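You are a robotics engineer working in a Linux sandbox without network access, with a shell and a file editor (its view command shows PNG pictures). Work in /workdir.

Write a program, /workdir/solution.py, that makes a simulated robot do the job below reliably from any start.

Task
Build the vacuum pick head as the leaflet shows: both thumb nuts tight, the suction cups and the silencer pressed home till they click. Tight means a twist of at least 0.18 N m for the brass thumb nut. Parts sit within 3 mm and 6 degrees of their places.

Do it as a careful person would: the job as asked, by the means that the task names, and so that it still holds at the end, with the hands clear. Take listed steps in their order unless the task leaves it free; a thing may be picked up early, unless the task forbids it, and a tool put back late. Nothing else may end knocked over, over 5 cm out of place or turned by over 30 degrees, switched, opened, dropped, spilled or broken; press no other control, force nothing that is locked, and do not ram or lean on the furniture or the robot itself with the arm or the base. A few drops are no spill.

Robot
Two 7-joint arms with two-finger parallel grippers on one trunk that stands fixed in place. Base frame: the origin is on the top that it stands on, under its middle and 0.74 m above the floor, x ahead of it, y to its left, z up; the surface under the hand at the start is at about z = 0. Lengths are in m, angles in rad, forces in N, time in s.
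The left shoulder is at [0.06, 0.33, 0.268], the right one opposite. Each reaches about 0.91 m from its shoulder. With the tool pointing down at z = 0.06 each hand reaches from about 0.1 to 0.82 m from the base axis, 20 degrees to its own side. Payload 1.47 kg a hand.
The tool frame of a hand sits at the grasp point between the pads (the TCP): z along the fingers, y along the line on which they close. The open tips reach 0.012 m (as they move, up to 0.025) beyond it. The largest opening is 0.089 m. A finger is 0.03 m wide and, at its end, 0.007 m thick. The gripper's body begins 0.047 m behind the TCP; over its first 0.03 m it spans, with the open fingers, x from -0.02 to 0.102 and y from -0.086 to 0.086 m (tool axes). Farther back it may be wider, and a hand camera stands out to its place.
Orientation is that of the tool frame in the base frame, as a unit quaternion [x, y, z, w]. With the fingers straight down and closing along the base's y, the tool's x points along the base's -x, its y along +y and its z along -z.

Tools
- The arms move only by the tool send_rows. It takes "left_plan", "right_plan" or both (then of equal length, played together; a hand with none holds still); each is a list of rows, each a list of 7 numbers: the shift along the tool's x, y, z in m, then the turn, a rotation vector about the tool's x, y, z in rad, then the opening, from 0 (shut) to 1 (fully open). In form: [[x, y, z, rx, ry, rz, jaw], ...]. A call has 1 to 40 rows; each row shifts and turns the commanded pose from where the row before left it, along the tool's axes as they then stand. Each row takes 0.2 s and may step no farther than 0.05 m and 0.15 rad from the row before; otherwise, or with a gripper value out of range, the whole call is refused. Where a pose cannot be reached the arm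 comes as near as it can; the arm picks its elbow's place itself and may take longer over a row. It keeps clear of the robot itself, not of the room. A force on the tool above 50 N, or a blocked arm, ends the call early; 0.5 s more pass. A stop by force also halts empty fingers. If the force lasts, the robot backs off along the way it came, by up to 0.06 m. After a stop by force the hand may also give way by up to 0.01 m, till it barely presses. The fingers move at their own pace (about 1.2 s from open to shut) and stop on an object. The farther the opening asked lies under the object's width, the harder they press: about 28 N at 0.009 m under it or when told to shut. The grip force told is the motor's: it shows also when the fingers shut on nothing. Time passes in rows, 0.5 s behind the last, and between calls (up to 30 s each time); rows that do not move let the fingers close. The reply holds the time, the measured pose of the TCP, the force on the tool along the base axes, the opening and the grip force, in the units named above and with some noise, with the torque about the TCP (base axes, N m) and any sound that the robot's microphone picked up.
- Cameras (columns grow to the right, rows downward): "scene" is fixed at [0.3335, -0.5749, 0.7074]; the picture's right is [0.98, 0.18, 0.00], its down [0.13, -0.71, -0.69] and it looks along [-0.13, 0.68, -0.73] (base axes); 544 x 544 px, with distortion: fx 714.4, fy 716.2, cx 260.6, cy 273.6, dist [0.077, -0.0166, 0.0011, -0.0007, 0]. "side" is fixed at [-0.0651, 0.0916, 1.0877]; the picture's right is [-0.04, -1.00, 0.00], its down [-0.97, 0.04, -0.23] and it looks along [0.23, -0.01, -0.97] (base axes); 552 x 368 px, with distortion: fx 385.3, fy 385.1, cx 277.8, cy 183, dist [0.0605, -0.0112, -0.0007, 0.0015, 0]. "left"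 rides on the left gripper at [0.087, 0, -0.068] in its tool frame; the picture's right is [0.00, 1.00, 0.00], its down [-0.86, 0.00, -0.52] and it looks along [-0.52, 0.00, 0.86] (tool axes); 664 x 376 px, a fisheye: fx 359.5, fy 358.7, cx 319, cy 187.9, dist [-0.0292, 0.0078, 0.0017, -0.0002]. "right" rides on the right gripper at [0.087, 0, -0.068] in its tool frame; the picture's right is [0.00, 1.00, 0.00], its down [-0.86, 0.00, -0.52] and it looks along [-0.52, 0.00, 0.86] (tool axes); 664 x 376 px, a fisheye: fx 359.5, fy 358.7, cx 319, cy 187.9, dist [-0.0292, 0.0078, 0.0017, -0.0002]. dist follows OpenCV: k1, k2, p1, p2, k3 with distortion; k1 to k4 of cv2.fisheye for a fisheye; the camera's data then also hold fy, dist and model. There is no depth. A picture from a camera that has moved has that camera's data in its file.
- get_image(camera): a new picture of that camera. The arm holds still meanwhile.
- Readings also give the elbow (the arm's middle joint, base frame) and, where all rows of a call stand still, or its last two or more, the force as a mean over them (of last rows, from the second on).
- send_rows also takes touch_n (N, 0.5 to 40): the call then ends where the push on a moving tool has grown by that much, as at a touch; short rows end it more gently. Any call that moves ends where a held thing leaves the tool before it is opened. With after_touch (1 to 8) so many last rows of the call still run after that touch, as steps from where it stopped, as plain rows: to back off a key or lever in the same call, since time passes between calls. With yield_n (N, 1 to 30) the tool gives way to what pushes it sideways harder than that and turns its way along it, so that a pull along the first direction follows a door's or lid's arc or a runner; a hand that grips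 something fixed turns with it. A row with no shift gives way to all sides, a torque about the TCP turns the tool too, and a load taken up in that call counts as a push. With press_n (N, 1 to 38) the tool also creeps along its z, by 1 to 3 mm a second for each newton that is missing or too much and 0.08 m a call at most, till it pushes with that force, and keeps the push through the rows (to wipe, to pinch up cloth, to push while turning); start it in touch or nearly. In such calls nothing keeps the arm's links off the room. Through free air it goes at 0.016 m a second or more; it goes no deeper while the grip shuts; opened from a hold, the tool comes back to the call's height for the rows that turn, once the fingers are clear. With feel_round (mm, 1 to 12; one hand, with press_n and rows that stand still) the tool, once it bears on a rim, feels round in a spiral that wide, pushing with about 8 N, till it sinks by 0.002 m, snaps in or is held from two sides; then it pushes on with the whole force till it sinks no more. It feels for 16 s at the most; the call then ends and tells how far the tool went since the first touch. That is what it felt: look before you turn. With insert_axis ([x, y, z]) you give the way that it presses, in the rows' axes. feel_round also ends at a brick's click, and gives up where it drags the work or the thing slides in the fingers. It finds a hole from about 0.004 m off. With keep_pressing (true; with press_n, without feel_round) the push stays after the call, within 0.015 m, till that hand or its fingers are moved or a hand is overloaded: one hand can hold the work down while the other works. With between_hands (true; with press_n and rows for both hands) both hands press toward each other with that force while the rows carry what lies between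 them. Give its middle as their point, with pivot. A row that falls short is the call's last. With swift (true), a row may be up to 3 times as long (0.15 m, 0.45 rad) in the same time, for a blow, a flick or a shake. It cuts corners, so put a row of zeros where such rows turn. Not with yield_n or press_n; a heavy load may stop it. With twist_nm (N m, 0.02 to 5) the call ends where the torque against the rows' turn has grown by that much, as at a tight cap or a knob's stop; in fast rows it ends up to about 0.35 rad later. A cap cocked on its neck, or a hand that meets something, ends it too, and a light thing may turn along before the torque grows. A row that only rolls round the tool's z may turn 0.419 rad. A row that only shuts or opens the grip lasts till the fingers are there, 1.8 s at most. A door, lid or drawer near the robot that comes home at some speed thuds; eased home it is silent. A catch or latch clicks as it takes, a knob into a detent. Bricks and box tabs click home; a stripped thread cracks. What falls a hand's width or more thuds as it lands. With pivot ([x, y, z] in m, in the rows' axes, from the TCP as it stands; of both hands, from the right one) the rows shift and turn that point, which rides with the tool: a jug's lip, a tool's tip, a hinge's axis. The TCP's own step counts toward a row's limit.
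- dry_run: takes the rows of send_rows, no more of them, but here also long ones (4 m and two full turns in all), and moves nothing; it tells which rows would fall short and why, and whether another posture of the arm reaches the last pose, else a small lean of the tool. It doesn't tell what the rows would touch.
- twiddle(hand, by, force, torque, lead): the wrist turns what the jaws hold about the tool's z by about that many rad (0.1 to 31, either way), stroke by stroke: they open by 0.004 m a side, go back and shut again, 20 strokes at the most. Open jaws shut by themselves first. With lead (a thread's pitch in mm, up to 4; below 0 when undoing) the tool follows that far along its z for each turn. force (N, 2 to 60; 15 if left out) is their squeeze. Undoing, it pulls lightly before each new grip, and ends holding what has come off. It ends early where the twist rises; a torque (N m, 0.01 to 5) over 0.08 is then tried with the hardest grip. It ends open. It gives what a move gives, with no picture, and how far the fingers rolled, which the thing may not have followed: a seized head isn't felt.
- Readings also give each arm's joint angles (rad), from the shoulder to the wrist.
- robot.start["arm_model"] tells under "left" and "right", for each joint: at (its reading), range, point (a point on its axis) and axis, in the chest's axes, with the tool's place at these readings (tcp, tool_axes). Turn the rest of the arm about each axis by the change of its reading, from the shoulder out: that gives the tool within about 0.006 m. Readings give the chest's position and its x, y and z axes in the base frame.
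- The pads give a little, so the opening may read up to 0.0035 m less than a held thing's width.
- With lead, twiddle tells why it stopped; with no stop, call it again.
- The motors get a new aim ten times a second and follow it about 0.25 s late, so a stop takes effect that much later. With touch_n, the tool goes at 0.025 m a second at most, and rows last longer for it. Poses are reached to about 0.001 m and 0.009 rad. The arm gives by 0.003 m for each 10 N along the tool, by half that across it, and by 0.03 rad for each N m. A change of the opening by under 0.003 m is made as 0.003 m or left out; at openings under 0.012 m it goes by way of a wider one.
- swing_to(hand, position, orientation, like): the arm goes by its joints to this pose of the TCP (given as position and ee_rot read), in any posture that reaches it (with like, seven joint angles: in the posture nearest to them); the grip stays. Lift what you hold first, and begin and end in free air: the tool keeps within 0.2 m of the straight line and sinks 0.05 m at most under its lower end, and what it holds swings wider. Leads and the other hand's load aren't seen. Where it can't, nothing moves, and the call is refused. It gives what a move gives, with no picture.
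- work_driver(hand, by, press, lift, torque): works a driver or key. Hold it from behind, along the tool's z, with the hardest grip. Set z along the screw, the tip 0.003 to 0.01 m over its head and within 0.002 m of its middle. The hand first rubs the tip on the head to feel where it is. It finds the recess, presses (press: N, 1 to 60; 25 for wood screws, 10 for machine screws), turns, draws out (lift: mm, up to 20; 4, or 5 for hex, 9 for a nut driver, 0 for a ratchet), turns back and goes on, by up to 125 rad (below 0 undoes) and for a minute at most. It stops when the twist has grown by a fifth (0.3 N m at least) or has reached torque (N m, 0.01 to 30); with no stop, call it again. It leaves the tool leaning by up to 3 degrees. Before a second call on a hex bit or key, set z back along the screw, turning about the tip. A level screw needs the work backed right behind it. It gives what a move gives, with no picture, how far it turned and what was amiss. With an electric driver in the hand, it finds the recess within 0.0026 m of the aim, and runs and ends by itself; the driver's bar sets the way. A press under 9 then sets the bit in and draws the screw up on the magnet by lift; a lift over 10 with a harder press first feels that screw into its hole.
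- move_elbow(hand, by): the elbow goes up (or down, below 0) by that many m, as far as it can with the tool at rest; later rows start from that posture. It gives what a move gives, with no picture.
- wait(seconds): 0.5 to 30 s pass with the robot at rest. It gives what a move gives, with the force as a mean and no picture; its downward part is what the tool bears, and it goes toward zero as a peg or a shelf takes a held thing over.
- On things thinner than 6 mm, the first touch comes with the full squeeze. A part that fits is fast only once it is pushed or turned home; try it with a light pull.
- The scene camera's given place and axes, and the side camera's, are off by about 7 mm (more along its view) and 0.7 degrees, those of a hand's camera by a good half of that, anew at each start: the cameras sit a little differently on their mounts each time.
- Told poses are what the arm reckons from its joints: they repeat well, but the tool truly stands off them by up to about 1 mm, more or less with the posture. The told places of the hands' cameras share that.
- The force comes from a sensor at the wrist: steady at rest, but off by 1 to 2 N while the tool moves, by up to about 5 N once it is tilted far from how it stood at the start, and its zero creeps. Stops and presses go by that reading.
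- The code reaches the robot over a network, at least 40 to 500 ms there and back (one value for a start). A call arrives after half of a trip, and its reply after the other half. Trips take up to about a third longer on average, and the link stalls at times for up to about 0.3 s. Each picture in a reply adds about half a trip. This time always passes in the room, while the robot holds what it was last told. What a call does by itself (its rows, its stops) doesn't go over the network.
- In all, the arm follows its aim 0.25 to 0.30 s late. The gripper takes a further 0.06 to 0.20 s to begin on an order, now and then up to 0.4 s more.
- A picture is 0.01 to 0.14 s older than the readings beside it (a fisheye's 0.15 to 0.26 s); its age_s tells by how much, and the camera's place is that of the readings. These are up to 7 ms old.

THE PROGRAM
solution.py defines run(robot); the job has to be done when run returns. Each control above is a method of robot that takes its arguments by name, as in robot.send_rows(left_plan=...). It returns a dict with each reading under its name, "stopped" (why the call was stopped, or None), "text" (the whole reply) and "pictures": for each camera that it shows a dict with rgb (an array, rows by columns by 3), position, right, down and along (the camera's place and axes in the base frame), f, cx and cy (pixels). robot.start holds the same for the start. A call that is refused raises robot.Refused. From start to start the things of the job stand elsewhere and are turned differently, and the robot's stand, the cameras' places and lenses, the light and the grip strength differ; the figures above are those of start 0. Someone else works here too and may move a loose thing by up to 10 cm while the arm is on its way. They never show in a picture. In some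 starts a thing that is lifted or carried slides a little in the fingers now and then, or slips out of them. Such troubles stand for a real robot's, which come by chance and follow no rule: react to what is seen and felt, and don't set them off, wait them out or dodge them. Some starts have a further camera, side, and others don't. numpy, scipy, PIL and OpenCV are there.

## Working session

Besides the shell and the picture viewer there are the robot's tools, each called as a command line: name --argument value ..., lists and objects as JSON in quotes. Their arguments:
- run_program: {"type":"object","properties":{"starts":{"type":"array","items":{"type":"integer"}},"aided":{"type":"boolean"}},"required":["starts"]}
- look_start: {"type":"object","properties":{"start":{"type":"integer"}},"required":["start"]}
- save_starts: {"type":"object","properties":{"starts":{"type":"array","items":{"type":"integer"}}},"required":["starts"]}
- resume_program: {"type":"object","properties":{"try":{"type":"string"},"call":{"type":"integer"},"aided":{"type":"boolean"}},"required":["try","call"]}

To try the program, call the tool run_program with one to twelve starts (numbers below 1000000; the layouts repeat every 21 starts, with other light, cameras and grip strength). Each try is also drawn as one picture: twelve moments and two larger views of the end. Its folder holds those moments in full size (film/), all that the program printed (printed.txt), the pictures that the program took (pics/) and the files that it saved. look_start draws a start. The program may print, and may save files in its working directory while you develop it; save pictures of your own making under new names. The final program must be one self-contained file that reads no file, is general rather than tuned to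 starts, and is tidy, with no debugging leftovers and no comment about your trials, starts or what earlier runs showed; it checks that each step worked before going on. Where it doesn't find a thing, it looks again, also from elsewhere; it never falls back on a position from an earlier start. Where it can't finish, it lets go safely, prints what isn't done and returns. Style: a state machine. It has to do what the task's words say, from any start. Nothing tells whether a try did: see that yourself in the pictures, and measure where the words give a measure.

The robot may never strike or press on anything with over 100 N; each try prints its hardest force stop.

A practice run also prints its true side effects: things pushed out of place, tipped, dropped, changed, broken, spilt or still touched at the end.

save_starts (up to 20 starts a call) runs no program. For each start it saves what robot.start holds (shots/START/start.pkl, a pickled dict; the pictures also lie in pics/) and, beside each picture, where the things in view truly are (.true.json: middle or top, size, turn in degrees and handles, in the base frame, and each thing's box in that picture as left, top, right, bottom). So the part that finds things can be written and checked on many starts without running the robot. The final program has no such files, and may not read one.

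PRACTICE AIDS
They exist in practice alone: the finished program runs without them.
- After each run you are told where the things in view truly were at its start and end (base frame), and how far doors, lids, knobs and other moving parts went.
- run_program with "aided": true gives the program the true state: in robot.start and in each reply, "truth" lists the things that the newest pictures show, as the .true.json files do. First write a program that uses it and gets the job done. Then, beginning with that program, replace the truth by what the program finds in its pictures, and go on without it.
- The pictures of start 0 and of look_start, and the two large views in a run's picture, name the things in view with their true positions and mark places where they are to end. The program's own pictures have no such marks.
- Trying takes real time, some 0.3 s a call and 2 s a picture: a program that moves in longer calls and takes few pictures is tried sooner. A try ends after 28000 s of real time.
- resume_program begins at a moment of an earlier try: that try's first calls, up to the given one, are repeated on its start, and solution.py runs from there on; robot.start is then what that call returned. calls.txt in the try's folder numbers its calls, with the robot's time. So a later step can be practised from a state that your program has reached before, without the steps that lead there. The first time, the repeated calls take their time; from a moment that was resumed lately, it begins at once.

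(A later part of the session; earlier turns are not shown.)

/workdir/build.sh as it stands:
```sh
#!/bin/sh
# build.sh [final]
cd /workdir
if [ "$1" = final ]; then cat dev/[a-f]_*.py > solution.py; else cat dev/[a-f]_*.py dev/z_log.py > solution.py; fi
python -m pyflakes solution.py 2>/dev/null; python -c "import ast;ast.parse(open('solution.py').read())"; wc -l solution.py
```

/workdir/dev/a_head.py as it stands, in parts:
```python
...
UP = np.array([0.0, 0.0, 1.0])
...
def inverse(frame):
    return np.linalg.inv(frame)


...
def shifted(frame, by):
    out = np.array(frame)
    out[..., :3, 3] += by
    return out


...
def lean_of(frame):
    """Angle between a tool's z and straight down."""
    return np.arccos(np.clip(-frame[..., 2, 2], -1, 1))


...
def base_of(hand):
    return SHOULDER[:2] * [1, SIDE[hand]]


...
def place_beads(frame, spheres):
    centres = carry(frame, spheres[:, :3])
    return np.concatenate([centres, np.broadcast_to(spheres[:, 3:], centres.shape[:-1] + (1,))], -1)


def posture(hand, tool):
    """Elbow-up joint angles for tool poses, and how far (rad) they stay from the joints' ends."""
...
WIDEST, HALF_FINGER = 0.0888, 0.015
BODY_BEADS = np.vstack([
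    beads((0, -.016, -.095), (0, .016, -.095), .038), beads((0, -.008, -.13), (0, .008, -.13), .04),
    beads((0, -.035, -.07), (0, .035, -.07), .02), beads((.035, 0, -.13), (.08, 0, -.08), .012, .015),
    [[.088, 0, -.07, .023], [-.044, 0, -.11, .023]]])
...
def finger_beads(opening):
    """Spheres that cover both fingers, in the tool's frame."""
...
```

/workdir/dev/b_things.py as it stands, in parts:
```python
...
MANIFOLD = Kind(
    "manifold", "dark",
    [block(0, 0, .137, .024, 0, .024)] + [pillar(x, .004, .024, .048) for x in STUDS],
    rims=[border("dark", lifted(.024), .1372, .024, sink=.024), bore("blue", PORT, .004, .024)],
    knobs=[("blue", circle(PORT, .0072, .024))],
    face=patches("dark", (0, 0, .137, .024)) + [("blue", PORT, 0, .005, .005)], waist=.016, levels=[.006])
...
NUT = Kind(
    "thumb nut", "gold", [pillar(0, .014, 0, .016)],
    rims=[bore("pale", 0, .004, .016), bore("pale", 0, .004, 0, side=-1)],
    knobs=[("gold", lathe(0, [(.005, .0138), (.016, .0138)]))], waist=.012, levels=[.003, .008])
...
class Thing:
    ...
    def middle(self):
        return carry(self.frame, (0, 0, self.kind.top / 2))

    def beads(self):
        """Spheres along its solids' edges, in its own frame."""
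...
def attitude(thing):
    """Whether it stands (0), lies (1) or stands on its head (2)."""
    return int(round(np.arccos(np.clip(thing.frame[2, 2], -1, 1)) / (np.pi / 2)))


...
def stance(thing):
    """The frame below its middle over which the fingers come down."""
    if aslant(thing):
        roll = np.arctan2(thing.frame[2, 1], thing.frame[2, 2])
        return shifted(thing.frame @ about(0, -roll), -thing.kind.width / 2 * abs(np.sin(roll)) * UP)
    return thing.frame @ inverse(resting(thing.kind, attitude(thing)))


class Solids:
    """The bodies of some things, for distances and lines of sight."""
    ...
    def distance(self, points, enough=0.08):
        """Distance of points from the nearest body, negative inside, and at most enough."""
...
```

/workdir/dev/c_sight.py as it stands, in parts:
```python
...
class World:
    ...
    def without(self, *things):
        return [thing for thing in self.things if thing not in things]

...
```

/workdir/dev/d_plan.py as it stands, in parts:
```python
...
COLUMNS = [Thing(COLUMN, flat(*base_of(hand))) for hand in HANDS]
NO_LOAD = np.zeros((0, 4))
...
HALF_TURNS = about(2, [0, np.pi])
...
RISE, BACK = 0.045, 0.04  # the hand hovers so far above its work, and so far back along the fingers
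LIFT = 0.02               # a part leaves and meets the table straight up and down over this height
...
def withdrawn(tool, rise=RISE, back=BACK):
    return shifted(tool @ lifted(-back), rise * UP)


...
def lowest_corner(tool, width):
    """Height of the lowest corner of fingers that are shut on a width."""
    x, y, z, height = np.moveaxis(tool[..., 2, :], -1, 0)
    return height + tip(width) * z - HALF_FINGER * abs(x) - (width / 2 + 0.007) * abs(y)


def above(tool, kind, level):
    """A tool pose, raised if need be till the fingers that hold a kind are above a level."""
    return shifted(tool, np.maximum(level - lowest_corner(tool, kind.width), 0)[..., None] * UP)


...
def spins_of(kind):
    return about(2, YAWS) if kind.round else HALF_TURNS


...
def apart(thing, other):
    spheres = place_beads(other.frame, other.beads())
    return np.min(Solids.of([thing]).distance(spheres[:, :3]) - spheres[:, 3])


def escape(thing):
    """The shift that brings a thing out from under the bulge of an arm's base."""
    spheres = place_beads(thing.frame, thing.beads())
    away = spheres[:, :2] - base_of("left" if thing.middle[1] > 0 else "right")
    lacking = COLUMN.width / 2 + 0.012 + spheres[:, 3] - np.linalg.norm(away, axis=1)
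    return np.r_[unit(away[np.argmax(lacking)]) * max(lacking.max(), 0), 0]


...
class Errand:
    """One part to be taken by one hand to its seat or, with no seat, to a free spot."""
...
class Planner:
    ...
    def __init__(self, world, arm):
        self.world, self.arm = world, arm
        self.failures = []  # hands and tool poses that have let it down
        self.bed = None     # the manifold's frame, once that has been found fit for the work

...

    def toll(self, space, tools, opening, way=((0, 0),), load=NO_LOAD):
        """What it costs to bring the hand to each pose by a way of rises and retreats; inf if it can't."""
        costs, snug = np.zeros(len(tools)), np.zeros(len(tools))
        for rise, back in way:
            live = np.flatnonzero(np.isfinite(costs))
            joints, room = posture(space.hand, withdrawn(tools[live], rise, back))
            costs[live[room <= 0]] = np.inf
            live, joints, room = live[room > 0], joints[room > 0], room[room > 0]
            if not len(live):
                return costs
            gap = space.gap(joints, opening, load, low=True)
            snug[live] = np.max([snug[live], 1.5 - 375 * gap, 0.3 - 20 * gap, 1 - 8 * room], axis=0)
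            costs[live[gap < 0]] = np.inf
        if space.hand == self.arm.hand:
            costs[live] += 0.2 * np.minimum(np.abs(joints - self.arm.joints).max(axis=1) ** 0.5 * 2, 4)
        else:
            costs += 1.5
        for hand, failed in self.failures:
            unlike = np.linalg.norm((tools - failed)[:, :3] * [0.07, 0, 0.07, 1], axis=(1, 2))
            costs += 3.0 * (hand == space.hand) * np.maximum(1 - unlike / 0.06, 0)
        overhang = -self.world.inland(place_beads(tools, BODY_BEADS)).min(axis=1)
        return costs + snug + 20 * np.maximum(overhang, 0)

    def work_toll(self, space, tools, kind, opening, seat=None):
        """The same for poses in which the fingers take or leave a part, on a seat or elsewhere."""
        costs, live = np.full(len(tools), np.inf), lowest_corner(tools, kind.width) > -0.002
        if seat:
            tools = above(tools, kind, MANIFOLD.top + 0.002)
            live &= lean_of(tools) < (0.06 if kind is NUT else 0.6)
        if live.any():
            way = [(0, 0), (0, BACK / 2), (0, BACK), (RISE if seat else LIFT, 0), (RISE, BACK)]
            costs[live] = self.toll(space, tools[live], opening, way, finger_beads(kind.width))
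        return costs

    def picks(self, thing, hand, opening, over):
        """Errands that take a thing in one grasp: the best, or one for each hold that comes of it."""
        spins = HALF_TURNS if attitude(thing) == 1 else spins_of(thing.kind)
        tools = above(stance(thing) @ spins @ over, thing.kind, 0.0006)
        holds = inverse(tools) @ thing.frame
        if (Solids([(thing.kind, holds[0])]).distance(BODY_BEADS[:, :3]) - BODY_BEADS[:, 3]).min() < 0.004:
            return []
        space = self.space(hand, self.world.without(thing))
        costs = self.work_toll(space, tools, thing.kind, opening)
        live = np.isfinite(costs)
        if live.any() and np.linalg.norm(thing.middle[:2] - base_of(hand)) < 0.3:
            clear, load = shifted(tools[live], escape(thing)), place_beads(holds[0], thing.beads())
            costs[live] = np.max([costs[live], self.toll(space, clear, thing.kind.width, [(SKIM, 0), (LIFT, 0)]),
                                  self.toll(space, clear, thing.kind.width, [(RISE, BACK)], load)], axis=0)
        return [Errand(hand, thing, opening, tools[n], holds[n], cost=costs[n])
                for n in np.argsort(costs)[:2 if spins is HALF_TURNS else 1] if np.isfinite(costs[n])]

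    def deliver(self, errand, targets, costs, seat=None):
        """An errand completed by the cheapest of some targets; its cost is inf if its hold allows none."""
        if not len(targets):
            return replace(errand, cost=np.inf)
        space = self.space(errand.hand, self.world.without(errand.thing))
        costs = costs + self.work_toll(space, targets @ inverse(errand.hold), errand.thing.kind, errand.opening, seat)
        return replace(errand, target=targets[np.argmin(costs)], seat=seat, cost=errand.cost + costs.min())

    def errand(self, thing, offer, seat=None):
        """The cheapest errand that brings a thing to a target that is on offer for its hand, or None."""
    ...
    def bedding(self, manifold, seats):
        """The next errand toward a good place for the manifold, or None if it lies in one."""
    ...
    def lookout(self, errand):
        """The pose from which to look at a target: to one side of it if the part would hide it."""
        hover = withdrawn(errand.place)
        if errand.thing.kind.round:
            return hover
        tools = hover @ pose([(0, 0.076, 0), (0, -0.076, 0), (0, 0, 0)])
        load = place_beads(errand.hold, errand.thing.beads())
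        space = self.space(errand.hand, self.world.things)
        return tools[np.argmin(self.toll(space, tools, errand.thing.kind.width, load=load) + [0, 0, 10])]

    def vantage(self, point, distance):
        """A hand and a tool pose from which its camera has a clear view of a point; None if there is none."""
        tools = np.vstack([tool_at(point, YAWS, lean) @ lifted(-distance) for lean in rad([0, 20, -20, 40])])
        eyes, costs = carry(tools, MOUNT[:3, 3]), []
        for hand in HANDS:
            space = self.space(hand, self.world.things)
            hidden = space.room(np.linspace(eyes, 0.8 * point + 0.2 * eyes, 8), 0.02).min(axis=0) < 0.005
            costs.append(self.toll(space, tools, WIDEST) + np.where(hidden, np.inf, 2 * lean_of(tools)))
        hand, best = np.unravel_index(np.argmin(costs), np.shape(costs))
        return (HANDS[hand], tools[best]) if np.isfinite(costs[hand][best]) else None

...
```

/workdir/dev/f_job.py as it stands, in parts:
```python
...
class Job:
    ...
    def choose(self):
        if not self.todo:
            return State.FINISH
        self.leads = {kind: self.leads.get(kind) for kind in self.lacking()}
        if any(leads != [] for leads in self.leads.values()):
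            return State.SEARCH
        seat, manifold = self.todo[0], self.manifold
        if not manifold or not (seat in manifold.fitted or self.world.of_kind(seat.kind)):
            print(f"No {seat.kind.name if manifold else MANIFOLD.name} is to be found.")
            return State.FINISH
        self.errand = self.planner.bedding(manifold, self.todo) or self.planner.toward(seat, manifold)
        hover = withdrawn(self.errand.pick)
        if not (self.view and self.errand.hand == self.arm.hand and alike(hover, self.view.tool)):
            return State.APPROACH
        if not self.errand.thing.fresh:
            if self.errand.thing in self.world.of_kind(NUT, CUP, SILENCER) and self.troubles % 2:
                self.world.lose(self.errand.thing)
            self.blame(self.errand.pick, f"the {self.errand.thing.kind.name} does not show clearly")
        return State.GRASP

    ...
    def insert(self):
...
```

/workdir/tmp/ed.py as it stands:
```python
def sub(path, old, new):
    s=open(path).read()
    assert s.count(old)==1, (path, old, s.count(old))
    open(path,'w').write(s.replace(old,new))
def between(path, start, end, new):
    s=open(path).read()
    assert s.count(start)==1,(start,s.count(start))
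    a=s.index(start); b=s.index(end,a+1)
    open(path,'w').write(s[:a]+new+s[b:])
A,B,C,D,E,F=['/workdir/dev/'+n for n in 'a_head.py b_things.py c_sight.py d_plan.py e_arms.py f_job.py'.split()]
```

```bash
cd /workdir && export OMP_NUM_THREADS=1; python - <<'EOF'
import sys; sys.path.insert(0,'tmp')
from ed import *
between(D,'''    def work_toll(self''','''    def deliver(self''','''    def work_toll(self, space, tools, kind, opening, seat=None, slide=0.0):
        """The same for poses in which the fingers take or leave a part, on a seat or elsewhere."""
        costs, live = np.full(len(tools), np.inf), lowest_corner(tools, kind.width) > -0.002
        if seat:
            tools = above(tools, kind, MANIFOLD.top + 0.002)
            live &= lean_of(tools) < (0.06 if kind is NUT else 0.6)
        if live.any():
            tools, rise = tools[live], RISE if seat else LIFT
            way = [withdrawn(tools, 0, back) for back in (0, BACK / 2, BACK)]
            way += [shifted(tools, slide + rise * UP), withdrawn(tools)]
            costs[live] = self.toll(space, way, opening, finger_beads(kind.width))
        return costs

    def picks(self, thing, hand, opening, over):
        """Errands that take a thing in one grasp: the best, or one for each hold that comes of it."""
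        spins = HALF_TURNS if attitude(thing) == 1 else spins_of(thing.kind)
        tools = above(stance(thing) @ spins @ over, thing.kind, 0.0006)
        holds = inverse(tools) @ thing.frame
        if (Solids([(thing.kind, holds[0])]).distance(BODY_BEADS[:, :3]) - BODY_BEADS[:, 3]).min() < 0.004:
            return []
        space, slide = self.space(hand, self.world.without(thing)), escape(thing)
        costs = self.work_toll(space, tools, thing.kind, opening, slide=slide)
        live = np.isfinite(costs)
        if live.any() and np.linalg.norm(thing.middle[:2] - base_of(hand)) < 0.3:
            laden = self.toll(space, [withdrawn(shifted(tools[live], slide))], thing.kind.width,
                              place_beads(holds[0], thing.beads()))
            costs[live] = np.maximum(costs[live], laden)
        return [Errand(hand, thing, opening, tools[n], holds[n], cost=costs[n])
                for n in np.argsort(costs)[:2 if spins is HALF_TURNS else 1] if np.isfinite(costs[n])]

''')
sub(D,'''    def toll(self, space, tools, opening, way=((0, 0),), load=NO_LOAD):
        """What it costs to bring the hand to each pose by a way of rises and retreats; inf if it can't."""
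        costs, snug = np.zeros(len(tools)), np.zeros(len(tools))
        for rise, back in way:
            live = np.flatnonzero(np.isfinite(costs))
            joints, room = posture(space.hand, withdrawn(tools[live], rise, back))
''','''    def toll(self, space, way, opening, load=NO_LOAD):
        """What it costs to bring the hand to each of some poses, the first stack of a way; inf if it can't."""
        tools = way[0]
        costs, snug = np.zeros(len(tools)), np.zeros(len(tools))
        for stage in way:
            live = np.flatnonzero(np.isfinite(costs))
            joints, room = posture(space.hand, stage[live])
''')
sub(D,'costs[live[gap < 0]] = np.inf','costs[live[gap < -self.daring]] = np.inf')
sub(D,'''        self.bed = None     #''','''        self.daring = 0.0   # by how much the safety margins may be cut where nothing else will do
        self.bed = None     #''')
sub(D,'self.toll(space, tools, errand.thing.kind.width, load=load)','self.toll(space, [tools], errand.thing.kind.width, load)')
sub(D,'self.toll(space, tools, WIDEST)','self.toll(space, [tools], WIDEST)')
sub(D,'''        if live.any() and np.linalg.norm(thing.middle[:2] - base_of(hand)) < 0.3:''','''        if live.any() and COLUMNS_NEAR(thing):''')
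sub(D,'''        if live.any() and COLUMNS_NEAR(thing):''','''        if live.any() and min(apart(column, thing) for column in COLUMNS) < 0.05:''')
sub(F,'''        self.errand = self.planner.bedding(manifold''','''        self.planner.daring = min(0.0005 * self.troubles, 0.004)
        self.errand = self.planner.bedding(manifold''')
EOF
./build.sh; (python tmp/t21.py tmp/m.png 0 1 2 3 4 5 6 7 8 9 10 > /tmp/o1 2>&1 & python tmp/t21.py tmp/m2.png 11 12 13 14 15 16 17 18 19 20 > /tmp/o2 2>&1; wait); cat /tmp/o1 /tmp/o2 | cut -c1-260
```

```text
2128 solution.py
0 14s n=16 sw=40 Lman*@30 Lfil@-15 Lgas@-15 Lpla* Lpla Lnut Lnut*@-30:5 Lnut Lcup@-15 Lcup@-30 Lcup Lcup@15 Rcup*@45:11 Rcup*@60 Rcup Rsil@-15
1 12s n=14 sw=36 Rman*@30 Rfil Rgas Rpla@5 Rnut*@-30 Rnut Rnut*@-15 Rnut Rcup@-30 Rcup Rcup@-15 Rcup Rcup Rsil@-15
2 9s n=12 sw=46 Rman*@15 Rfil@-15 Lgas@-15 Lpla@-11 Lnut Rnut Rcup Rcup@-15 Rcup Rcup Rcup@15 Rsil
3 9s n=12 sw=45 Lman*@30 Rfil:5 Lgas@-15 Lpla@-15 Lnut Lnut Lcup Lcup@-15 Lcup@-15 Lcup@-15 Lcup Lsil@-30
4 12s n=14 sw=41 Rman*@15 Rfil*@-30 Rfil Lgas@-15 Lpla@-11 Lnut Lnut*@-15 Lnut Lcup Lcup Lcup Lcup@15 Lcup Lsil@15
5 12s n=14 sw=40 Rman* Rcup*@-30 Rfil@-15 Rgas Rpla Rnut Rnut*@-30 Rnut Rcup Rcup@-30 Lcup Lcup@-30 Lcup Lsil
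6 8s n=12 sw=44 Rman*@-15 Rfil@30 Rgas Rpla@10 Rnut Rnut Rcup Rcup Rcup Rcup Rcup Rsil
7 10s n=13 sw=31 Rman*@30 Rfil Rgas Rpla Rnut Rnut*@-30 Rnut Rcup@-15 Rcup@-15 Rcup@-15 Rcup Rcup Rsil
8 10s n=13 sw=34 Rman*@15 Lfil@-15:5 Lgas Lpla Lnut Lnut*@-15 Lnut Lcup Lcup Lcup@-15 Lcup Lcup Lsil
9 13s n=14 sw=38 Rman*@15 Rcup* Rfil Lgas Lpla Lnut Lnut*@-15 Lnut Lcup Lcup Lcup Lcup@15 Lcup@-15 Lsil@-15
10 7s n=12 sw=29 Lman* Lfil@15 Rgas Rpla Rnut Rnut Rcup Rcup@-15 Rcup Rcup Rcup@15 Rsil@-15
11 7s n=12 sw=38 Lman*@30 Rfil:5 Lgas Lpla Lnut NO thumb nut Lcup Lcup Lcup Lcup@-15 Lcup@-15 Lsil
12 11s n=12 sw=35 Lman*@30 Lfil Lgas Lpla Lnut Rnut Rcup@15 Rcup@30 Lcup Lcup Lcup@15 Lsil
13 8s n=13 sw=44 Lman* Rfil@-15:5 Rgas Rpla*@-4 Rpla Rnut Rnut Rcup@-30 Rcup@-30 Rcup@-30 Rcup Rcup@-15 Rsil
14 13s n=13 sw=44 Rman*@-15 Rfil Rgas Rpla@-15 Rnut Rnut*@-15 Rnut Rcup Rcup Rcup Rcup@-15 Rcup@-15 Rsil
15 15s n=15 sw=42 Rfil*@-30 Rfil Lgas@-30n:6 Lpla* Lpla Lnut*@-15 Rnut Rnut*@-30 Rnut Rcup Rcup Rcup@-15 Rcup@-15 Rcup Rsil@-15
16 10s n=13 sw=48 Rman*@30n:5 Rfil Rgas Rpla Rnut NO thumb nut Rcup@-30 Rcup Rcup Rcup*@60 Rcup NO suction cup Rsil@15
17 10s n=13 sw=43 Rman*@15 Rfil Lgas@-15 Lpla* Lpla Lnut Lnut Lcup@-15 Lcup Lcup Lcup Lcup@15 Lsil@15
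18 10s n=13 sw=44 Rman*@15 Rfil Lgas@-15 Lpla Lnut Lnut*@-30 Lnut Lcup Lcup Lcup@-15 Lcup@-15 Lcup@-15 Lsil@-15
19 13s n=14 sw=40 Lman*@-15 Lfil Lgas Lpla Lnut*@-15 Lnut Lnut*@-15 Lnut Lcup@-30 Lcup Lcup Lcup Lcup Lsil@-15
20 11s n=14 sw=40 Lman*@30 Lcup* Lfil@-15 Lgas Lpla Lnut Lnut*@-15 Lnut Lcup Lcup Lcup Lcup Lcup Lsil@-15
```

run_program --starts '[6,7,9,14,15,17,18,19,20,3]' --aided true

```text
start 6: the program ran to its end; ended at 73 s after 44 calls; force stops 0; side effects: ph manifold is still touched; picture: runs/015_start6/film.png
truly, at the start (base frame, m): sintered filter middle [0.035, -0.128, 0.007], turned 7.0 degrees; hard gasket middle [0.293, -0.499, 0.016], turned 62.0 degrees; cup plate middle [0.195, -0.507, 0.022], turned -89.0 degrees; brass thumb nut middle [0.204, 0.027, 0.008], turned -144.0 degrees; brass thumb nut middle [0.278, -0.133, 0.008], turned -70.0 degrees; suction cup middle [0.278, -0.057, 0.012], turned -41.0 degrees; suction cup middle [0.259, 0.048, 0.012], turned 85.0 degrees; suction cup middle [0.337, -0.094, 0.012], turned 139.0 degrees; suction cup middle [0.295, 0.156, 0.012], turned 36.0 degrees; suction cup middle [0.28, 0.241, 0.012], turned -163.0 degrees; plug-in silencer middle [0.217, 0.158, 0.02], turned 79.0 degrees; plate rest middle [0.253, -0.478, 0.007], turned 62.0 degrees; vacuum manifold middle [0.19, -0.185, 0.024], turned 90.0 degrees
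truly, at the end (base frame, m): sintered filter middle [0.035, -0.128, 0.007], turned 7.0 degrees; hard gasket middle [0.293, -0.499, 0.016], turned 62.0 degrees; cup plate middle [0.195, -0.507, 0.022], turned -89.0 degrees; brass thumb nut middle [0.204, 0.027, 0.008], turned -144.0 degrees; brass thumb nut middle [0.278, -0.133, 0.008], turned -70.0 degrees; suction cup middle [0.278, -0.057, 0.012], turned -41.0 degrees; suction cup middle [0.259, 0.048, 0.012], turned 85.0 degrees; suction cup middle [0.337, -0.094, 0.012], turned 139.0 degrees; suction cup middle [0.295, 0.156, 0.012], turned 36.0 degrees; suction cup middle [0.28, 0.241, 0.012], turned -163.0 degrees; plug-in silencer middle [0.217, 0.158, 0.02], turned 79.0 degrees; vacuum manifold middle [0.19, -0.185, 0.024], turned 90.0 degrees; plate rest middle [0.253, -0.478, 0.007], turned 62.0 degrees; peg board middle [0.1, 0.125, 0.011], turned 90.0 degrees; pick head leaflet middle [-0.184, -0.136, 0.133], turned 87.0 degrees; dispenser pump middle [0.065, 0.76, 0.064], turned 90.0 degrees
Traceback (most recent call last):
  File "solution.py", line 1757, in run
    state = getattr(self, state.name.lower())()
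  File "solution.py", line 2117, in g
    try: nxt=fn()
             ~~^^
  File "solution.py", line 1924, in grasp
    self.way_out = [withdrawn(pick, SKIM, 0), withdrawn(clear, SKIM, 0)] * (distance(pick, clear) > 0)
                   ~~~~~~~~~~~~~~~~~~~~~~~~~~~~~~~~~~~~~~~~~~~~~~~~~~~~~~^~~~~~~~~~~~~~~~~~~~~~~~~~~~~
TypeError: can't multiply sequence by non-int of type 'numpy.bool'

clock 73.2 pictures 9 cpu 12

start 7: the program ran to its end; ended at 70 s after 43 calls; force stops 0; side effects: ph manifold is still touched; picture: runs/015_start7/film.png
truly, at the start (base frame, m): sintered filter middle [0.061, -0.722, 0.007], turned 42.0 degrees; hard gasket middle [0.134, 0.056, 0.016], turned -90.0 degrees; cup plate middle [0.277, 0.012, 0.01], turned 114.0 degrees; brass thumb nut middle [0.059, -0.192, 0.008], turned 71.0 degrees; brass thumb nut middle [0.277, -0.403, 0.008], turned -101.0 degrees; suction cup middle [0.085, -0.624, 0.012], turned -37.0 degrees; suction cup middle [0.237, -0.767, 0.012], turned 132.0 degrees; suction cup middle [0.291, -0.285, 0.012], turned 50.0 degrees; suction cup middle [0.107, -0.563, 0.012], turned 164.0 degrees; suction cup middle [0.229, -0.337, 0.012], turned -133.0 degrees; plug-in silencer middle [0.139, -0.601, 0.02], turned 59.0 degrees; pick head leaflet middle [0.515, -0.228, 0.133], turned -82.0 degrees; plate rest middle [0.179, 0.056, 0.007], turned -90.0 degrees; peg board middle [0.25, -0.575, 0.011], turned -90.0 degrees
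truly, at the end (base frame, m): sintered filter middle [0.061, -0.722, 0.007], turned 42.0 degrees; hard gasket middle [0.134, 0.056, 0.016], turned -90.0 degrees; cup plate middle [0.277, 0.012, 0.01], turned 114.0 degrees; brass thumb nut middle [0.059, -0.192, 0.008], turned 71.0 degrees; brass thumb nut middle [0.277, -0.403, 0.008], turned -101.0 degrees; suction cup middle [0.085, -0.624, 0.012], turned -37.0 degrees; suction cup middle [0.237, -0.767, 0.012], turned 132.0 degrees; suction cup middle [0.291, -0.285, 0.012], turned 50.0 degrees; suction cup middle [0.107, -0.563, 0.012], turned 164.0 degrees; suction cup middle [0.229, -0.337, 0.012], turned -133.0 degrees; plug-in silencer middle [0.139, -0.601, 0.02], turned 59.0 degrees; vacuum manifold middle [0.16, -0.265, 0.024], turned -90.0 degrees; plate rest middle [0.179, 0.056, 0.007], turned -90.0 degrees; peg board middle [0.25, -0.575, 0.011], turned -90.0 degrees; pick head leaflet middle [0.515, -0.228, 0.133], turned -82.0 degrees
Traceback (most recent call last):
  File "solution.py", line 1757, in run
    state = getattr(self, state.name.lower())()
  File "solution.py", line 2117, in g
    try: nxt=fn()
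             ~~^^
  File "solution.py", line 1924, in grasp
    self.way_out = [withdrawn(pick, SKIM, 0), withdrawn(clear, SKIM, 0)] * (distance(pick, clear) > 0)
                   ~~~~~~~~~~~~~~~~~~~~~~~~~~~~~~~~~~~~~~~~~~~~~~~~~~~~~~^~~~~~~~~~~~~~~~~~~~~~~~~~~~~
TypeError: can't multiply sequence by non-int of type 'numpy.bool'

clock 69.7 pictures 9 cpu 11

start 9: the program ran to its end; ended at 79 s after 44 calls; force stops 0; side effects: ph manifold is still touched; picture: runs/015_start9/film.png
truly, at the start (base frame, m): sintered filter middle [0.351, -0.102, 0.007], turned 60.0 degrees; hard gasket middle [0.147, 0.57, 0.016], turned -92.0 degrees; cup plate middle [0.245, 0.531, 0.024], turned 78.0 degrees; brass thumb nut middle [0.11, 0.032, 0.008], turned -51.0 degrees; brass thumb nut middle [0.136, -0.032, 0.008], turned -165.0 degrees; suction cup middle [0.349, 0.204, 0.012], turned 151.0 degrees; suction cup middle [0.223, -0.172, 0.012], turned 50.0 degrees; suction cup middle [-0.037, 0.121, 0.012], turned -118.0 degrees; suction cup middle [0.203, -0.068, 0.012], turned -90.0 degrees; suction cup middle [0.338, -0.112, 0.025], turned -102.0 degrees; plug-in silencer middle [0.136, -0.226, 0.02], turned -114.0 degrees; pick head leaflet middle [0.496, 0.334, 0.133], turned -86.0 degrees; peg board middle [0.257, -0.062, 0.011], turned -90.0 degrees; vacuum manifold middle [0.16, 0.235, 0.024], turned -90.0 degrees
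truly, at the end (base frame, m): sintered filter middle [0.351, -0.102, 0.007], turned 60.0 degrees; hard gasket middle [0.147, 0.57, 0.016], turned -92.0 degrees; cup plate middle [0.245, 0.531, 0.024], turned 78.0 degrees; brass thumb nut middle [0.11, 0.032, 0.008], turned -51.0 degrees; brass thumb nut middle [0.136, -0.032, 0.008], turned -165.0 degrees; suction cup middle [0.349, 0.204, 0.012], turned 151.0 degrees; suction cup middle [0.223, -0.172, 0.012], turned 50.0 degrees; suction cup middle [-0.037, 0.121, 0.012], turned -118.0 degrees; suction cup middle [0.203, -0.068, 0.012], turned -90.0 degrees; suction cup middle [0.338, -0.112, 0.025], turned -102.0 degrees; plug-in silencer middle [0.136, -0.226, 0.02], turned -114.0 degrees; vacuum manifold middle [0.16, 0.235, 0.024], turned -90.0 degrees; peg board middle [0.257, -0.062, 0.011], turned -90.0 degrees; plate rest middle [0.192, 0.569, 0.007], turned -92.0 degrees; pick head leaflet middle [0.496, 0.334, 0.133], turned -86.0 degrees
Traceback (most recent call last):
  File "solution.py", line 1757, in run
    state = getattr(self, state.name.lower())()
  File "solution.py", line 2117, in g
    try: nxt=fn()
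             ~~^^
  File "solution.py", line 1924, in grasp
    self.way_out = [withdrawn(pick, SKIM, 0), withdrawn(clear, SKIM, 0)] * (distance(pick, clear) > 0)
                   ~~~~~~~~~~~~~~~~~~~~~~~~~~~~~~~~~~~~~~~~~~~~~~~~~~~~~~^~~~~~~~~~~~~~~~~~~~~~~~~~~~~
TypeError: can't multiply sequence by non-int of type 'numpy.bool'

clock 78.9 pictures 9 cpu 12

start 14: the program ran to its end; ended at 66 s after 44 calls; force stops 0; side effects: ph manifold is still touched; picture: runs/015_start14/film.png
truly, at the start (base frame, m): sintered filter middle [0.208, 0.075, 0.007], turned -121.0 degrees; hard gasket middle [0.285, -0.48, 0.016], turned 98.0 degrees; cup plate middle [0.196, -0.492, 0.024], turned 98.0 degrees; brass thumb nut middle [0.032, -0.136, 0.008], turned 113.0 degrees; brass thumb nut middle [0.26, -0.045, 0.008], turned 4.0 degrees; suction cup middle [0.165, -0.021, 0.012], turned 132.0 degrees; suction cup middle [0.282, -0.215, 0.012], turned -89.0 degrees; suction cup middle [0.016, 0.104, 0.012], turned 21.0 degrees; suction cup middle [0.14, 0.137, 0.012], turned -147.0 degrees; suction cup middle [0.3, 0.008, 0.012], turned 55.0 degrees; plug-in silencer middle [0.171, 0.214, 0.02], turned -117.0 degrees; plate rest middle [0.241, -0.486, 0.007], turned 98.0 degrees; vacuum manifold middle [0.19, -0.185, 0.024], turned 90.0 degrees
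truly, at the end (base frame, m): sintered filter middle [0.208, 0.075, 0.007], turned -121.0 degrees; hard gasket middle [0.285, -0.48, 0.016], turned 98.0 degrees; cup plate middle [0.196, -0.492, 0.024], turned 98.0 degrees; brass thumb nut middle [0.032, -0.136, 0.008], turned 113.0 degrees; brass thumb nut middle [0.26, -0.045, 0.008], turned 4.0 degrees; suction cup middle [0.165, -0.021, 0.012], turned 132.0 degrees; suction cup middle [0.282, -0.215, 0.012], turned -89.0 degrees; suction cup middle [0.016, 0.104, 0.012], turned 21.0 degrees; suction cup middle [0.14, 0.137, 0.012], turned -147.0 degrees; suction cup middle [0.3, 0.008, 0.012], turned 55.0 degrees; plug-in silencer middle [0.171, 0.214, 0.02], turned -117.0 degrees; vacuum manifold middle [0.19, -0.184, 0.024], turned 90.0 degrees; plate rest middle [0.241, -0.486, 0.007], turned 98.0 degrees; peg board middle [0.1, 0.125, 0.011], turned 90.0 degrees; pick head leaflet middle [-0.169, -0.303, 0.133], turned 86.0 degrees; dispenser pump middle [0.065, 0.76, 0.064], turned 90.0 degrees
Traceback (most recent call last):
  File "solution.py", line 1757, in run
    state = getattr(self, state.name.lower())()
  File "solution.py", line 2117, in g
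    try: nxt=fn()
             ~~^^
  File "solution.py", line 1924, in grasp
    self.way_out = [withdrawn(pick, SKIM, 0), withdrawn(clear, SKIM, 0)] * (distance(pick, clear) > 0)
                   ~~~~~~~~~~~~~~~~~~~~~~~~~~~~~~~~~~~~~~~~~~~~~~~~~~~~~~^~~~~~~~~~~~~~~~~~~~~~~~~~~~~
TypeError: can't multiply sequence by non-int of type 'numpy.bool'

clock 66.3 pictures 9 cpu 12

start 15: the program ran to its end; ended at 95 s after 48 calls; force stops 0; side effects: ph filter is still touched; picture: runs/015_start15/film.png
truly, at the start (base frame, m): sintered filter middle [0.173, -0.43, 0.007], turned -105.0 degrees; hard gasket middle [0.179, 0.347, 0.016], turned -91.0 degrees; cup plate middle [0.331, 0.389, 0.017], turned -89.0 degrees; brass thumb nut middle [0.082, -0.053, 0.008], turned -31.0 degrees; brass thumb nut middle [0.054, -0.224, 0.008], turned -63.0 degrees; suction cup middle [0.216, -0.268, 0.012], turned 141.0 degrees; suction cup middle [0.294, -0.322, 0.012], turned 36.0 degrees; suction cup middle [0.272, -0.016, 0.012], turned -107.0 degrees; suction cup middle [0.297, -0.093, 0.012], turned 91.0 degrees; suction cup middle [0.009, -0.112, 0.012], turned -158.0 degrees; plug-in silencer middle [0.089, -0.151, 0.02], turned -79.0 degrees; pick head leaflet middle [0.503, -0.035, 0.133], turned -80.0 degrees; peg board middle [0.25, -0.275, 0.011], turned -90.0 degrees; vacuum manifold middle [0.16, 0.035, 0.024], turned -90.0 degrees
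truly, at the end (base frame, m): sintered filter middle [0.174, -0.43, 0.007], turned -105.0 degrees; hard gasket middle [0.179, 0.347, 0.016], turned -91.0 degrees; cup plate middle [0.331, 0.389, 0.017], turned -89.0 degrees; brass thumb nut middle [0.082, -0.053, 0.008], turned -31.0 degrees; brass thumb nut middle [0.054, -0.224, 0.008], turned -63.0 degrees; suction cup middle [0.216, -0.268, 0.012], turned 141.0 degrees; suction cup middle [0.294, -0.322, 0.012], turned 36.0 degrees; suction cup middle [0.272, -0.016, 0.012], turned -107.0 degrees; suction cup middle [0.297, -0.093, 0.012], turned 91.0 degrees; suction cup middle [0.009, -0.112, 0.012], turned -158.0 degrees; plug-in silencer middle [0.089, -0.151, 0.02], turned -79.0 degrees; peg board middle [0.25, -0.275, 0.011], turned -90.0 degrees
Traceback (most recent call last):
  File "solution.py", line 1757, in run
    state = getattr(self, state.name.lower())()
  File "solution.py", line 2117, in g
    try: nxt=fn()
             ~~^^
  File "solution.py", line 1924, in grasp
    self.way_out = [withdrawn(pick, SKIM, 0), withdrawn(clear, SKIM, 0)] * (distance(pick, clear) > 0)
                   ~~~~~~~~~~~~~~~~~~~~~~~~~~~~~~~~~~~~~~~~~~~~~~~~~~~~~~^~~~~~~~~~~~~~~~~~~~~~~~~~~~~
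TypeError: can't multiply sequence by non-int of type 'numpy.bool'

clock 94.7 pictures 10 cpu 16

start 17: the program ran to its end; ended at 90 s after 47 calls; force stops 0; side effects: ph manifold is still touched; picture: runs/015_start17/film.png
truly, at the start (base frame, m): sintered filter middle [0.217, 0.207, 0.007], turned 95.0 degrees; hard gasket middle [0.058, 0.548, 0.016], turned -63.0 degrees; cup plate middle [0.171, 0.628, 0.021], turned -58.0 degrees; brass thumb nut middle [0.157, -0.087, 0.008], turned 115.0 degrees; brass thumb nut middle [0.385, -0.162, 0.008], turned 24.0 degrees; suction cup middle [0.247, 0.3, 0.012], turned -128.0 degrees; suction cup middle [0.267, 0.101, 0.012], turned 180.0 degrees; suction cup middle [0.312, 0.056, 0.012], turned -114.0 degrees; suction cup middle [0.267, 0.197, 0.012], turned 151.0 degrees; suction cup middle [0.009, -0.146, 0.012], turned -179.0 degrees; plug-in silencer middle [0.343, -0.041, 0.02], turned 167.0 degrees; pick head leaflet middle [0.404, 0.306, 0.133], turned -90.0 degrees; peg board middle [0.25, -0.075, 0.011], turned -90.0 degrees; plate rest middle [0.099, 0.568, 0.007], turned -63.0 degrees
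truly, at the end (base frame, m): sintered filter middle [0.217, 0.207, 0.007], turned 95.0 degrees; hard gasket middle [0.058, 0.548, 0.016], turned -63.0 degrees; cup plate middle [0.171, 0.628, 0.021], turned -58.0 degrees; brass thumb nut middle [0.157, -0.087, 0.008], turned 115.0 degrees; brass thumb nut middle [0.385, -0.162, 0.008], turned 24.0 degrees; suction cup middle [0.247, 0.3, 0.012], turned -128.0 degrees; suction cup middle [0.267, 0.101, 0.012], turned 180.0 degrees; suction cup middle [0.312, 0.056, 0.012], turned -114.0 degrees; suction cup middle [0.267, 0.197, 0.012], turned 151.0 degrees; suction cup middle [0.009, -0.146, 0.012], turned -179.0 degrees; plug-in silencer middle [0.343, -0.041, 0.02], turned 167.0 degrees; vacuum manifold middle [0.16, 0.234, 0.024], turned -90.0 degrees; pick head leaflet middle [0.404, 0.306, 0.133], turned -90.0 degrees; peg board middle [0.25, -0.075, 0.011], turned -90.0 degrees; plate rest middle [0.099, 0.568, 0.007], turned -63.0 degrees
Traceback (most recent call last):
  File "solution.py", line 1757, in run
    state = getattr(self, state.name.lower())()
  File "solution.py", line 2117, in g
    try: nxt=fn()
             ~~^^
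  File "solution.py", line 1924, in grasp
    self.way_out = [withdrawn(pick, SKIM, 0), withdrawn(clear, SKIM, 0)] * (distance(pick, clear) > 0)
                   ~~~~~~~~~~~~~~~~~~~~~~~~~~~~~~~~~~~~~~~~~~~~~~~~~~~~~~^~~~~~~~~~~~~~~~~~~~~~~~~~~~~
TypeError: can't multiply sequence by non-int of type 'numpy.bool'

clock 89.5 pictures 9 cpu 12

start 18: the program ran to its end; ended at 85 s after 48 calls; force stops 0; side effects: ph manifold is still touched; picture: runs/015_start18/film.png
truly, at the start (base frame, m): sintered filter middle [0.45, -0.193, 0.007], turned 113.0 degrees; hard gasket middle [0.095, 0.542, 0.016], turned -95.0 degrees; cup plate middle [0.27, 0.508, 0.01], turned -87.0 degrees; brass thumb nut middle [0.086, 0.222, 0.008], turned 91.0 degrees; brass thumb nut middle [0.164, -0.101, 0.008], turned 30.0 degrees; suction cup middle [-0.017, -0.119, 0.012], turned 2.0 degrees; suction cup middle [0.044, 0.088, 0.012], turned -28.0 degrees; suction cup middle [0.228, 0.278, 0.012], turned -9.0 degrees; suction cup middle [0.171, -0.021, 0.012], turned -114.0 degrees; suction cup middle [0.326, 0.057, 0.012], turned 81.0 degrees; plug-in silencer middle [0.1, -0.023, 0.02], turned 155.0 degrees; pick head leaflet middle [0.47, 0.156, 0.133], turned -94.0 degrees; peg board middle [0.25, -0.075, 0.011], turned -90.0 degrees; vacuum manifold middle [0.16, 0.234, 0.024], turned -90.0 degrees; plate rest middle [0.14, 0.539, 0.007], turned -95.0 degrees
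truly, at the end (base frame, m): sintered filter middle [0.45, -0.193, 0.007], turned 113.0 degrees; hard gasket middle [0.095, 0.542, 0.016], turned -95.0 degrees; cup plate middle [0.27, 0.508, 0.01], turned -87.0 degrees; brass thumb nut middle [0.086, 0.222, 0.008], turned 91.0 degrees; brass thumb nut middle [0.164, -0.101, 0.008], turned 30.0 degrees; suction cup middle [-0.017, -0.119, 0.012], turned 2.0 degrees; suction cup middle [0.044, 0.088, 0.012], turned -28.0 degrees; suction cup middle [0.228, 0.278, 0.012], turned -9.0 degrees; suction cup middle [0.171, -0.021, 0.012], turned -114.0 degrees; suction cup middle [0.326, 0.057, 0.012], turned 81.0 degrees; plug-in silencer middle [0.1, -0.023, 0.02], turned 155.0 degrees; vacuum manifold middle [0.16, 0.234, 0.024], turned -90.0 degrees; plate rest middle [0.14, 0.539, 0.007], turned -95.0 degrees; pick head leaflet middle [0.47, 0.156, 0.133], turned -94.0 degrees; peg board middle [0.25, -0.075, 0.011], turned -90.0 degrees
Traceback (most recent call last):
  File "solution.py", line 1757, in run
    state = getattr(self, state.name.lower())()
  File "solution.py", line 2117, in g
    try: nxt=fn()
             ~~^^
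  File "solution.py", line 1924, in grasp
    self.way_out = [withdrawn(pick, SKIM, 0), withdrawn(clear, SKIM, 0)] * (distance(pick, clear) > 0)
                   ~~~~~~~~~~~~~~~~~~~~~~~~~~~~~~~~~~~~~~~~~~~~~~~~~~~~~~^~~~~~~~~~~~~~~~~~~~~~~~~~~~~
TypeError: can't multiply sequence by non-int of type 'numpy.bool'

clock 84.4 pictures 9 cpu 12

start 19: the program ran to its end; ended at 73 s after 43 calls; force stops 0; side effects: ph manifold is still touched; picture: runs/015_start19/film.png
truly, at the start (base frame, m): sintered filter middle [0.087, 0.634, 0.007], turned -84.0 degrees; hard gasket middle [0.201, -0.105, 0.016], turned 100.0 degrees; cup plate middle [0.327, -0.041, 0.01], turned -83.0 degrees; brass thumb nut middle [-0.008, 0.186, 0.008], turned -156.0 degrees; brass thumb nut middle [0.261, 0.318, 0.008], turned -152.0 degrees; suction cup middle [0.317, 0.614, 0.012], turned 86.0 degrees; suction cup middle [0.247, 0.659, 0.012], turned 94.0 degrees; suction cup middle [0.003, 0.231, 0.012], turned -161.0 degrees; suction cup middle [0.173, 0.637, 0.028], turned 31.0 degrees; suction cup middle [0.137, 0.67, 0.012], turned -82.0 degrees; plug-in silencer middle [0.025, 0.516, 0.02], turned 133.0 degrees; peg board middle [0.186, 0.576, 0.011], turned 87.0 degrees
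truly, at the end (base frame, m): sintered filter middle [0.087, 0.634, 0.007], turned -84.0 degrees; hard gasket middle [0.201, -0.105, 0.016], turned 100.0 degrees; cup plate middle [0.327, -0.041, 0.01], turned -83.0 degrees; brass thumb nut middle [-0.008, 0.186, 0.008], turned -156.0 degrees; brass thumb nut middle [0.261, 0.318, 0.008], turned -152.0 degrees; suction cup middle [0.317, 0.614, 0.012], turned 86.0 degrees; suction cup middle [0.247, 0.659, 0.012], turned 94.0 degrees; suction cup middle [0.003, 0.231, 0.012], turned -161.0 degrees; suction cup middle [0.173, 0.637, 0.028], turned 31.0 degrees; suction cup middle [0.137, 0.67, 0.012], turned -82.0 degrees; plug-in silencer middle [0.025, 0.516, 0.02], turned 133.0 degrees; vacuum manifold middle [0.19, 0.215, 0.024], turned 90.0 degrees; plate rest middle [0.157, -0.113, 0.007], turned 100.0 degrees; pick head leaflet middle [-0.163, 0.142, 0.133], turned 90.0 degrees; peg board middle [0.186, 0.576, 0.011], turned 87.0 degrees
Traceback (most recent call last):
  File "solution.py", line 1757, in run
    state = getattr(self, state.name.lower())()
  File "solution.py", line 2117, in g
    try: nxt=fn()
             ~~^^
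  File "solution.py", line 1924, in grasp
    self.way_out = [withdrawn(pick, SKIM, 0), withdrawn(clear, SKIM, 0)] * (distance(pick, clear) > 0)
                   ~~~~~~~~~~~~~~~~~~~~~~~~~~~~~~~~~~~~~~~~~~~~~~~~~~~~~~^~~~~~~~~~~~~~~~~~~~~~~~~~~~~
TypeError: can't multiply sequence by non-int of type 'numpy.bool'

clock 72.8 pictures 9 cpu 12

start 20: the program ran to its end; ended at 73 s after 43 calls; force stops 0; side effects: ph manifold is still touched; picture: runs/015_start20/film.png
truly, at the start (base frame, m): sintered filter middle [0.022, 0.106, 0.007], turned 147.0 degrees; hard gasket middle [0.121, 0.598, 0.016], turned -103.0 degrees; cup plate middle [0.205, 0.616, 0.024], turned 72.0 degrees; brass thumb nut middle [0.113, -0.19, 0.008], turned 50.0 degrees; brass thumb nut middle [0.211, -0.242, 0.008], turned -116.0 degrees; suction cup middle [0.158, -0.006, 0.012], turned -26.0 degrees; suction cup middle [0.293, 0.236, 0.012], turned 40.0 degrees; suction cup middle [0.329, 0.048, 0.012], turned -47.0 degrees; suction cup middle [0.057, 0.074, 0.025], turned 161.0 degrees; suction cup middle [0.261, 0.077, 0.028], turned -10.0 degrees; plug-in silencer middle [0.062, -0.072, 0.02], turned 146.0 degrees; pick head leaflet middle [0.515, 0.168, 0.133], turned -89.0 degrees; peg board middle [0.269, -0.021, 0.011], turned -92.0 degrees; plate rest middle [0.164, 0.588, 0.007], turned -103.0 degrees
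truly, at the end (base frame, m): sintered filter middle [0.022, 0.106, 0.007], turned 147.0 degrees; hard gasket middle [0.121, 0.598, 0.016], turned -103.0 degrees; cup plate middle [0.205, 0.616, 0.024], turned 72.0 degrees; brass thumb nut middle [0.113, -0.19, 0.008], turned 50.0 degrees; brass thumb nut middle [0.211, -0.242, 0.008], turned -116.0 degrees; suction cup middle [0.158, -0.006, 0.012], turned -26.0 degrees; suction cup middle [0.293, 0.236, 0.012], turned 40.0 degrees; suction cup middle [0.329, 0.048, 0.012], turned -47.0 degrees; suction cup middle [0.057, 0.074, 0.025], turned 161.0 degrees; suction cup middle [0.261, 0.077, 0.028], turned -10.0 degrees; plug-in silencer middle [0.062, -0.072, 0.02], turned 146.0 degrees; vacuum manifold middle [0.16, 0.234, 0.024], turned -90.0 degrees; peg board middle [0.269, -0.021, 0.011], turned -92.0 degrees; pick head leaflet middle [0.515, 0.168, 0.133], turned -89.0 degrees; plate rest middle [0.164, 0.588, 0.007], turned -103.0 degrees
Traceback (most recent call last):
  File "solution.py", line 1757, in run
    state = getattr(self, state.name.lower())()
  File "solution.py", line 2117, in g
    try: nxt=fn()
             ~~^^
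  File "solution.py", line 1924, in grasp
    self.way_out = [withdrawn(pick, SKIM, 0), withdrawn(clear, SKIM, 0)] * (distance(pick, clear) > 0)
                   ~~~~~~~~~~~~~~~~~~~~~~~~~~~~~~~~~~~~~~~~~~~~~~~~~~~~~~^~~~~~~~~~~~~~~~~~~~~~~~~~~~~
TypeError: can't multiply sequence by non-int of type 'numpy.bool'

clock 72.6 pictures 9 cpu 13

start 3: the program ran to its end; ended at 76 s after 44 calls; force stops 0; side effects: ph manifold is still touched; picture: runs/015_start3/film.png
truly, at the start (base frame, m): sintered filter middle [0.078, 0.139, 0.007], turned -96.0 degrees; hard gasket middle [0.028, 0.544, 0.016], turned -81.0 degrees; cup plate middle [0.197, 0.53, 0.01], turned 126.0 degrees; brass thumb nut middle [0.346, 0.025, 0.008], turned -5.0 degrees; brass thumb nut middle [0.242, 0.197, 0.008], turned -164.0 degrees; suction cup middle [0.026, 0.1, 0.012], turned 113.0 degrees; suction cup middle [0.337, 0.311, 0.012], turned 30.0 degrees; suction cup middle [0.007, 0.183, 0.012], turned -136.0 degrees; suction cup middle [0.207, -0.224, 0.012], turned 1.0 degrees; suction cup middle [0.02, -0.143, 0.012], turned 19.0 degrees; plug-in silencer middle [0.073, -0.02, 0.02], turned -38.0 degrees; pick head leaflet middle [0.53, 0.207, 0.133], turned -98.0 degrees; peg board middle [0.25, -0.075, 0.011], turned -90.0 degrees; vacuum manifold middle [0.16, 0.234, 0.024], turned -90.0 degrees; plate rest middle [0.072, 0.551, 0.007], turned -81.0 degrees
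truly, at the end (base frame, m): sintered filter middle [0.078, 0.139, 0.007], turned -96.0 degrees; hard gasket middle [0.028, 0.544, 0.016], turned -81.0 degrees; cup plate middle [0.197, 0.53, 0.01], turned 126.0 degrees; brass thumb nut middle [0.346, 0.025, 0.008], turned -5.0 degrees; brass thumb nut middle [0.242, 0.197, 0.008], turned -164.0 degrees; suction cup middle [0.026, 0.1, 0.012], turned 113.0 degrees; suction cup middle [0.337, 0.311, 0.012], turned 30.0 degrees; suction cup middle [0.007, 0.183, 0.012], turned -136.0 degrees; suction cup middle [0.207, -0.224, 0.012], turned 1.0 degrees; suction cup middle [0.02, -0.143, 0.012], turned 19.0 degrees; plug-in silencer middle [0.073, -0.02, 0.02], turned -38.0 degrees; vacuum manifold middle [0.16, 0.234, 0.024], turned -90.0 degrees; peg board middle [0.25, -0.075, 0.011], turned -90.0 degrees; plate rest middle [0.072, 0.551, 0.007], turned -81.0 degrees; pick head leaflet middle [0.53, 0.207, 0.133], turned -98.0 degrees
Traceback (most recent call last):
  File "solution.py", line 1757, in run
    state = getattr(self, state.name.lower())()
  File "solution.py", line 2117, in g
    try: nxt=fn()
             ~~^^
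  File "solution.py", line 1924, in grasp
    self.way_out = [withdrawn(pick, SKIM, 0), withdrawn(clear, SKIM, 0)] * (distance(pick, clear) > 0)
                   ~~~~~~~~~~~~~~~~~~~~~~~~~~~~~~~~~~~~~~~~~~~~~~~~~~~~~~^~~~~~~~~~~~~~~~~~~~~~~~~~~~~
TypeError: can't multiply sequence by non-int of type 'numpy.bool'

clock 76.3 pictures 9 cpu 13
```

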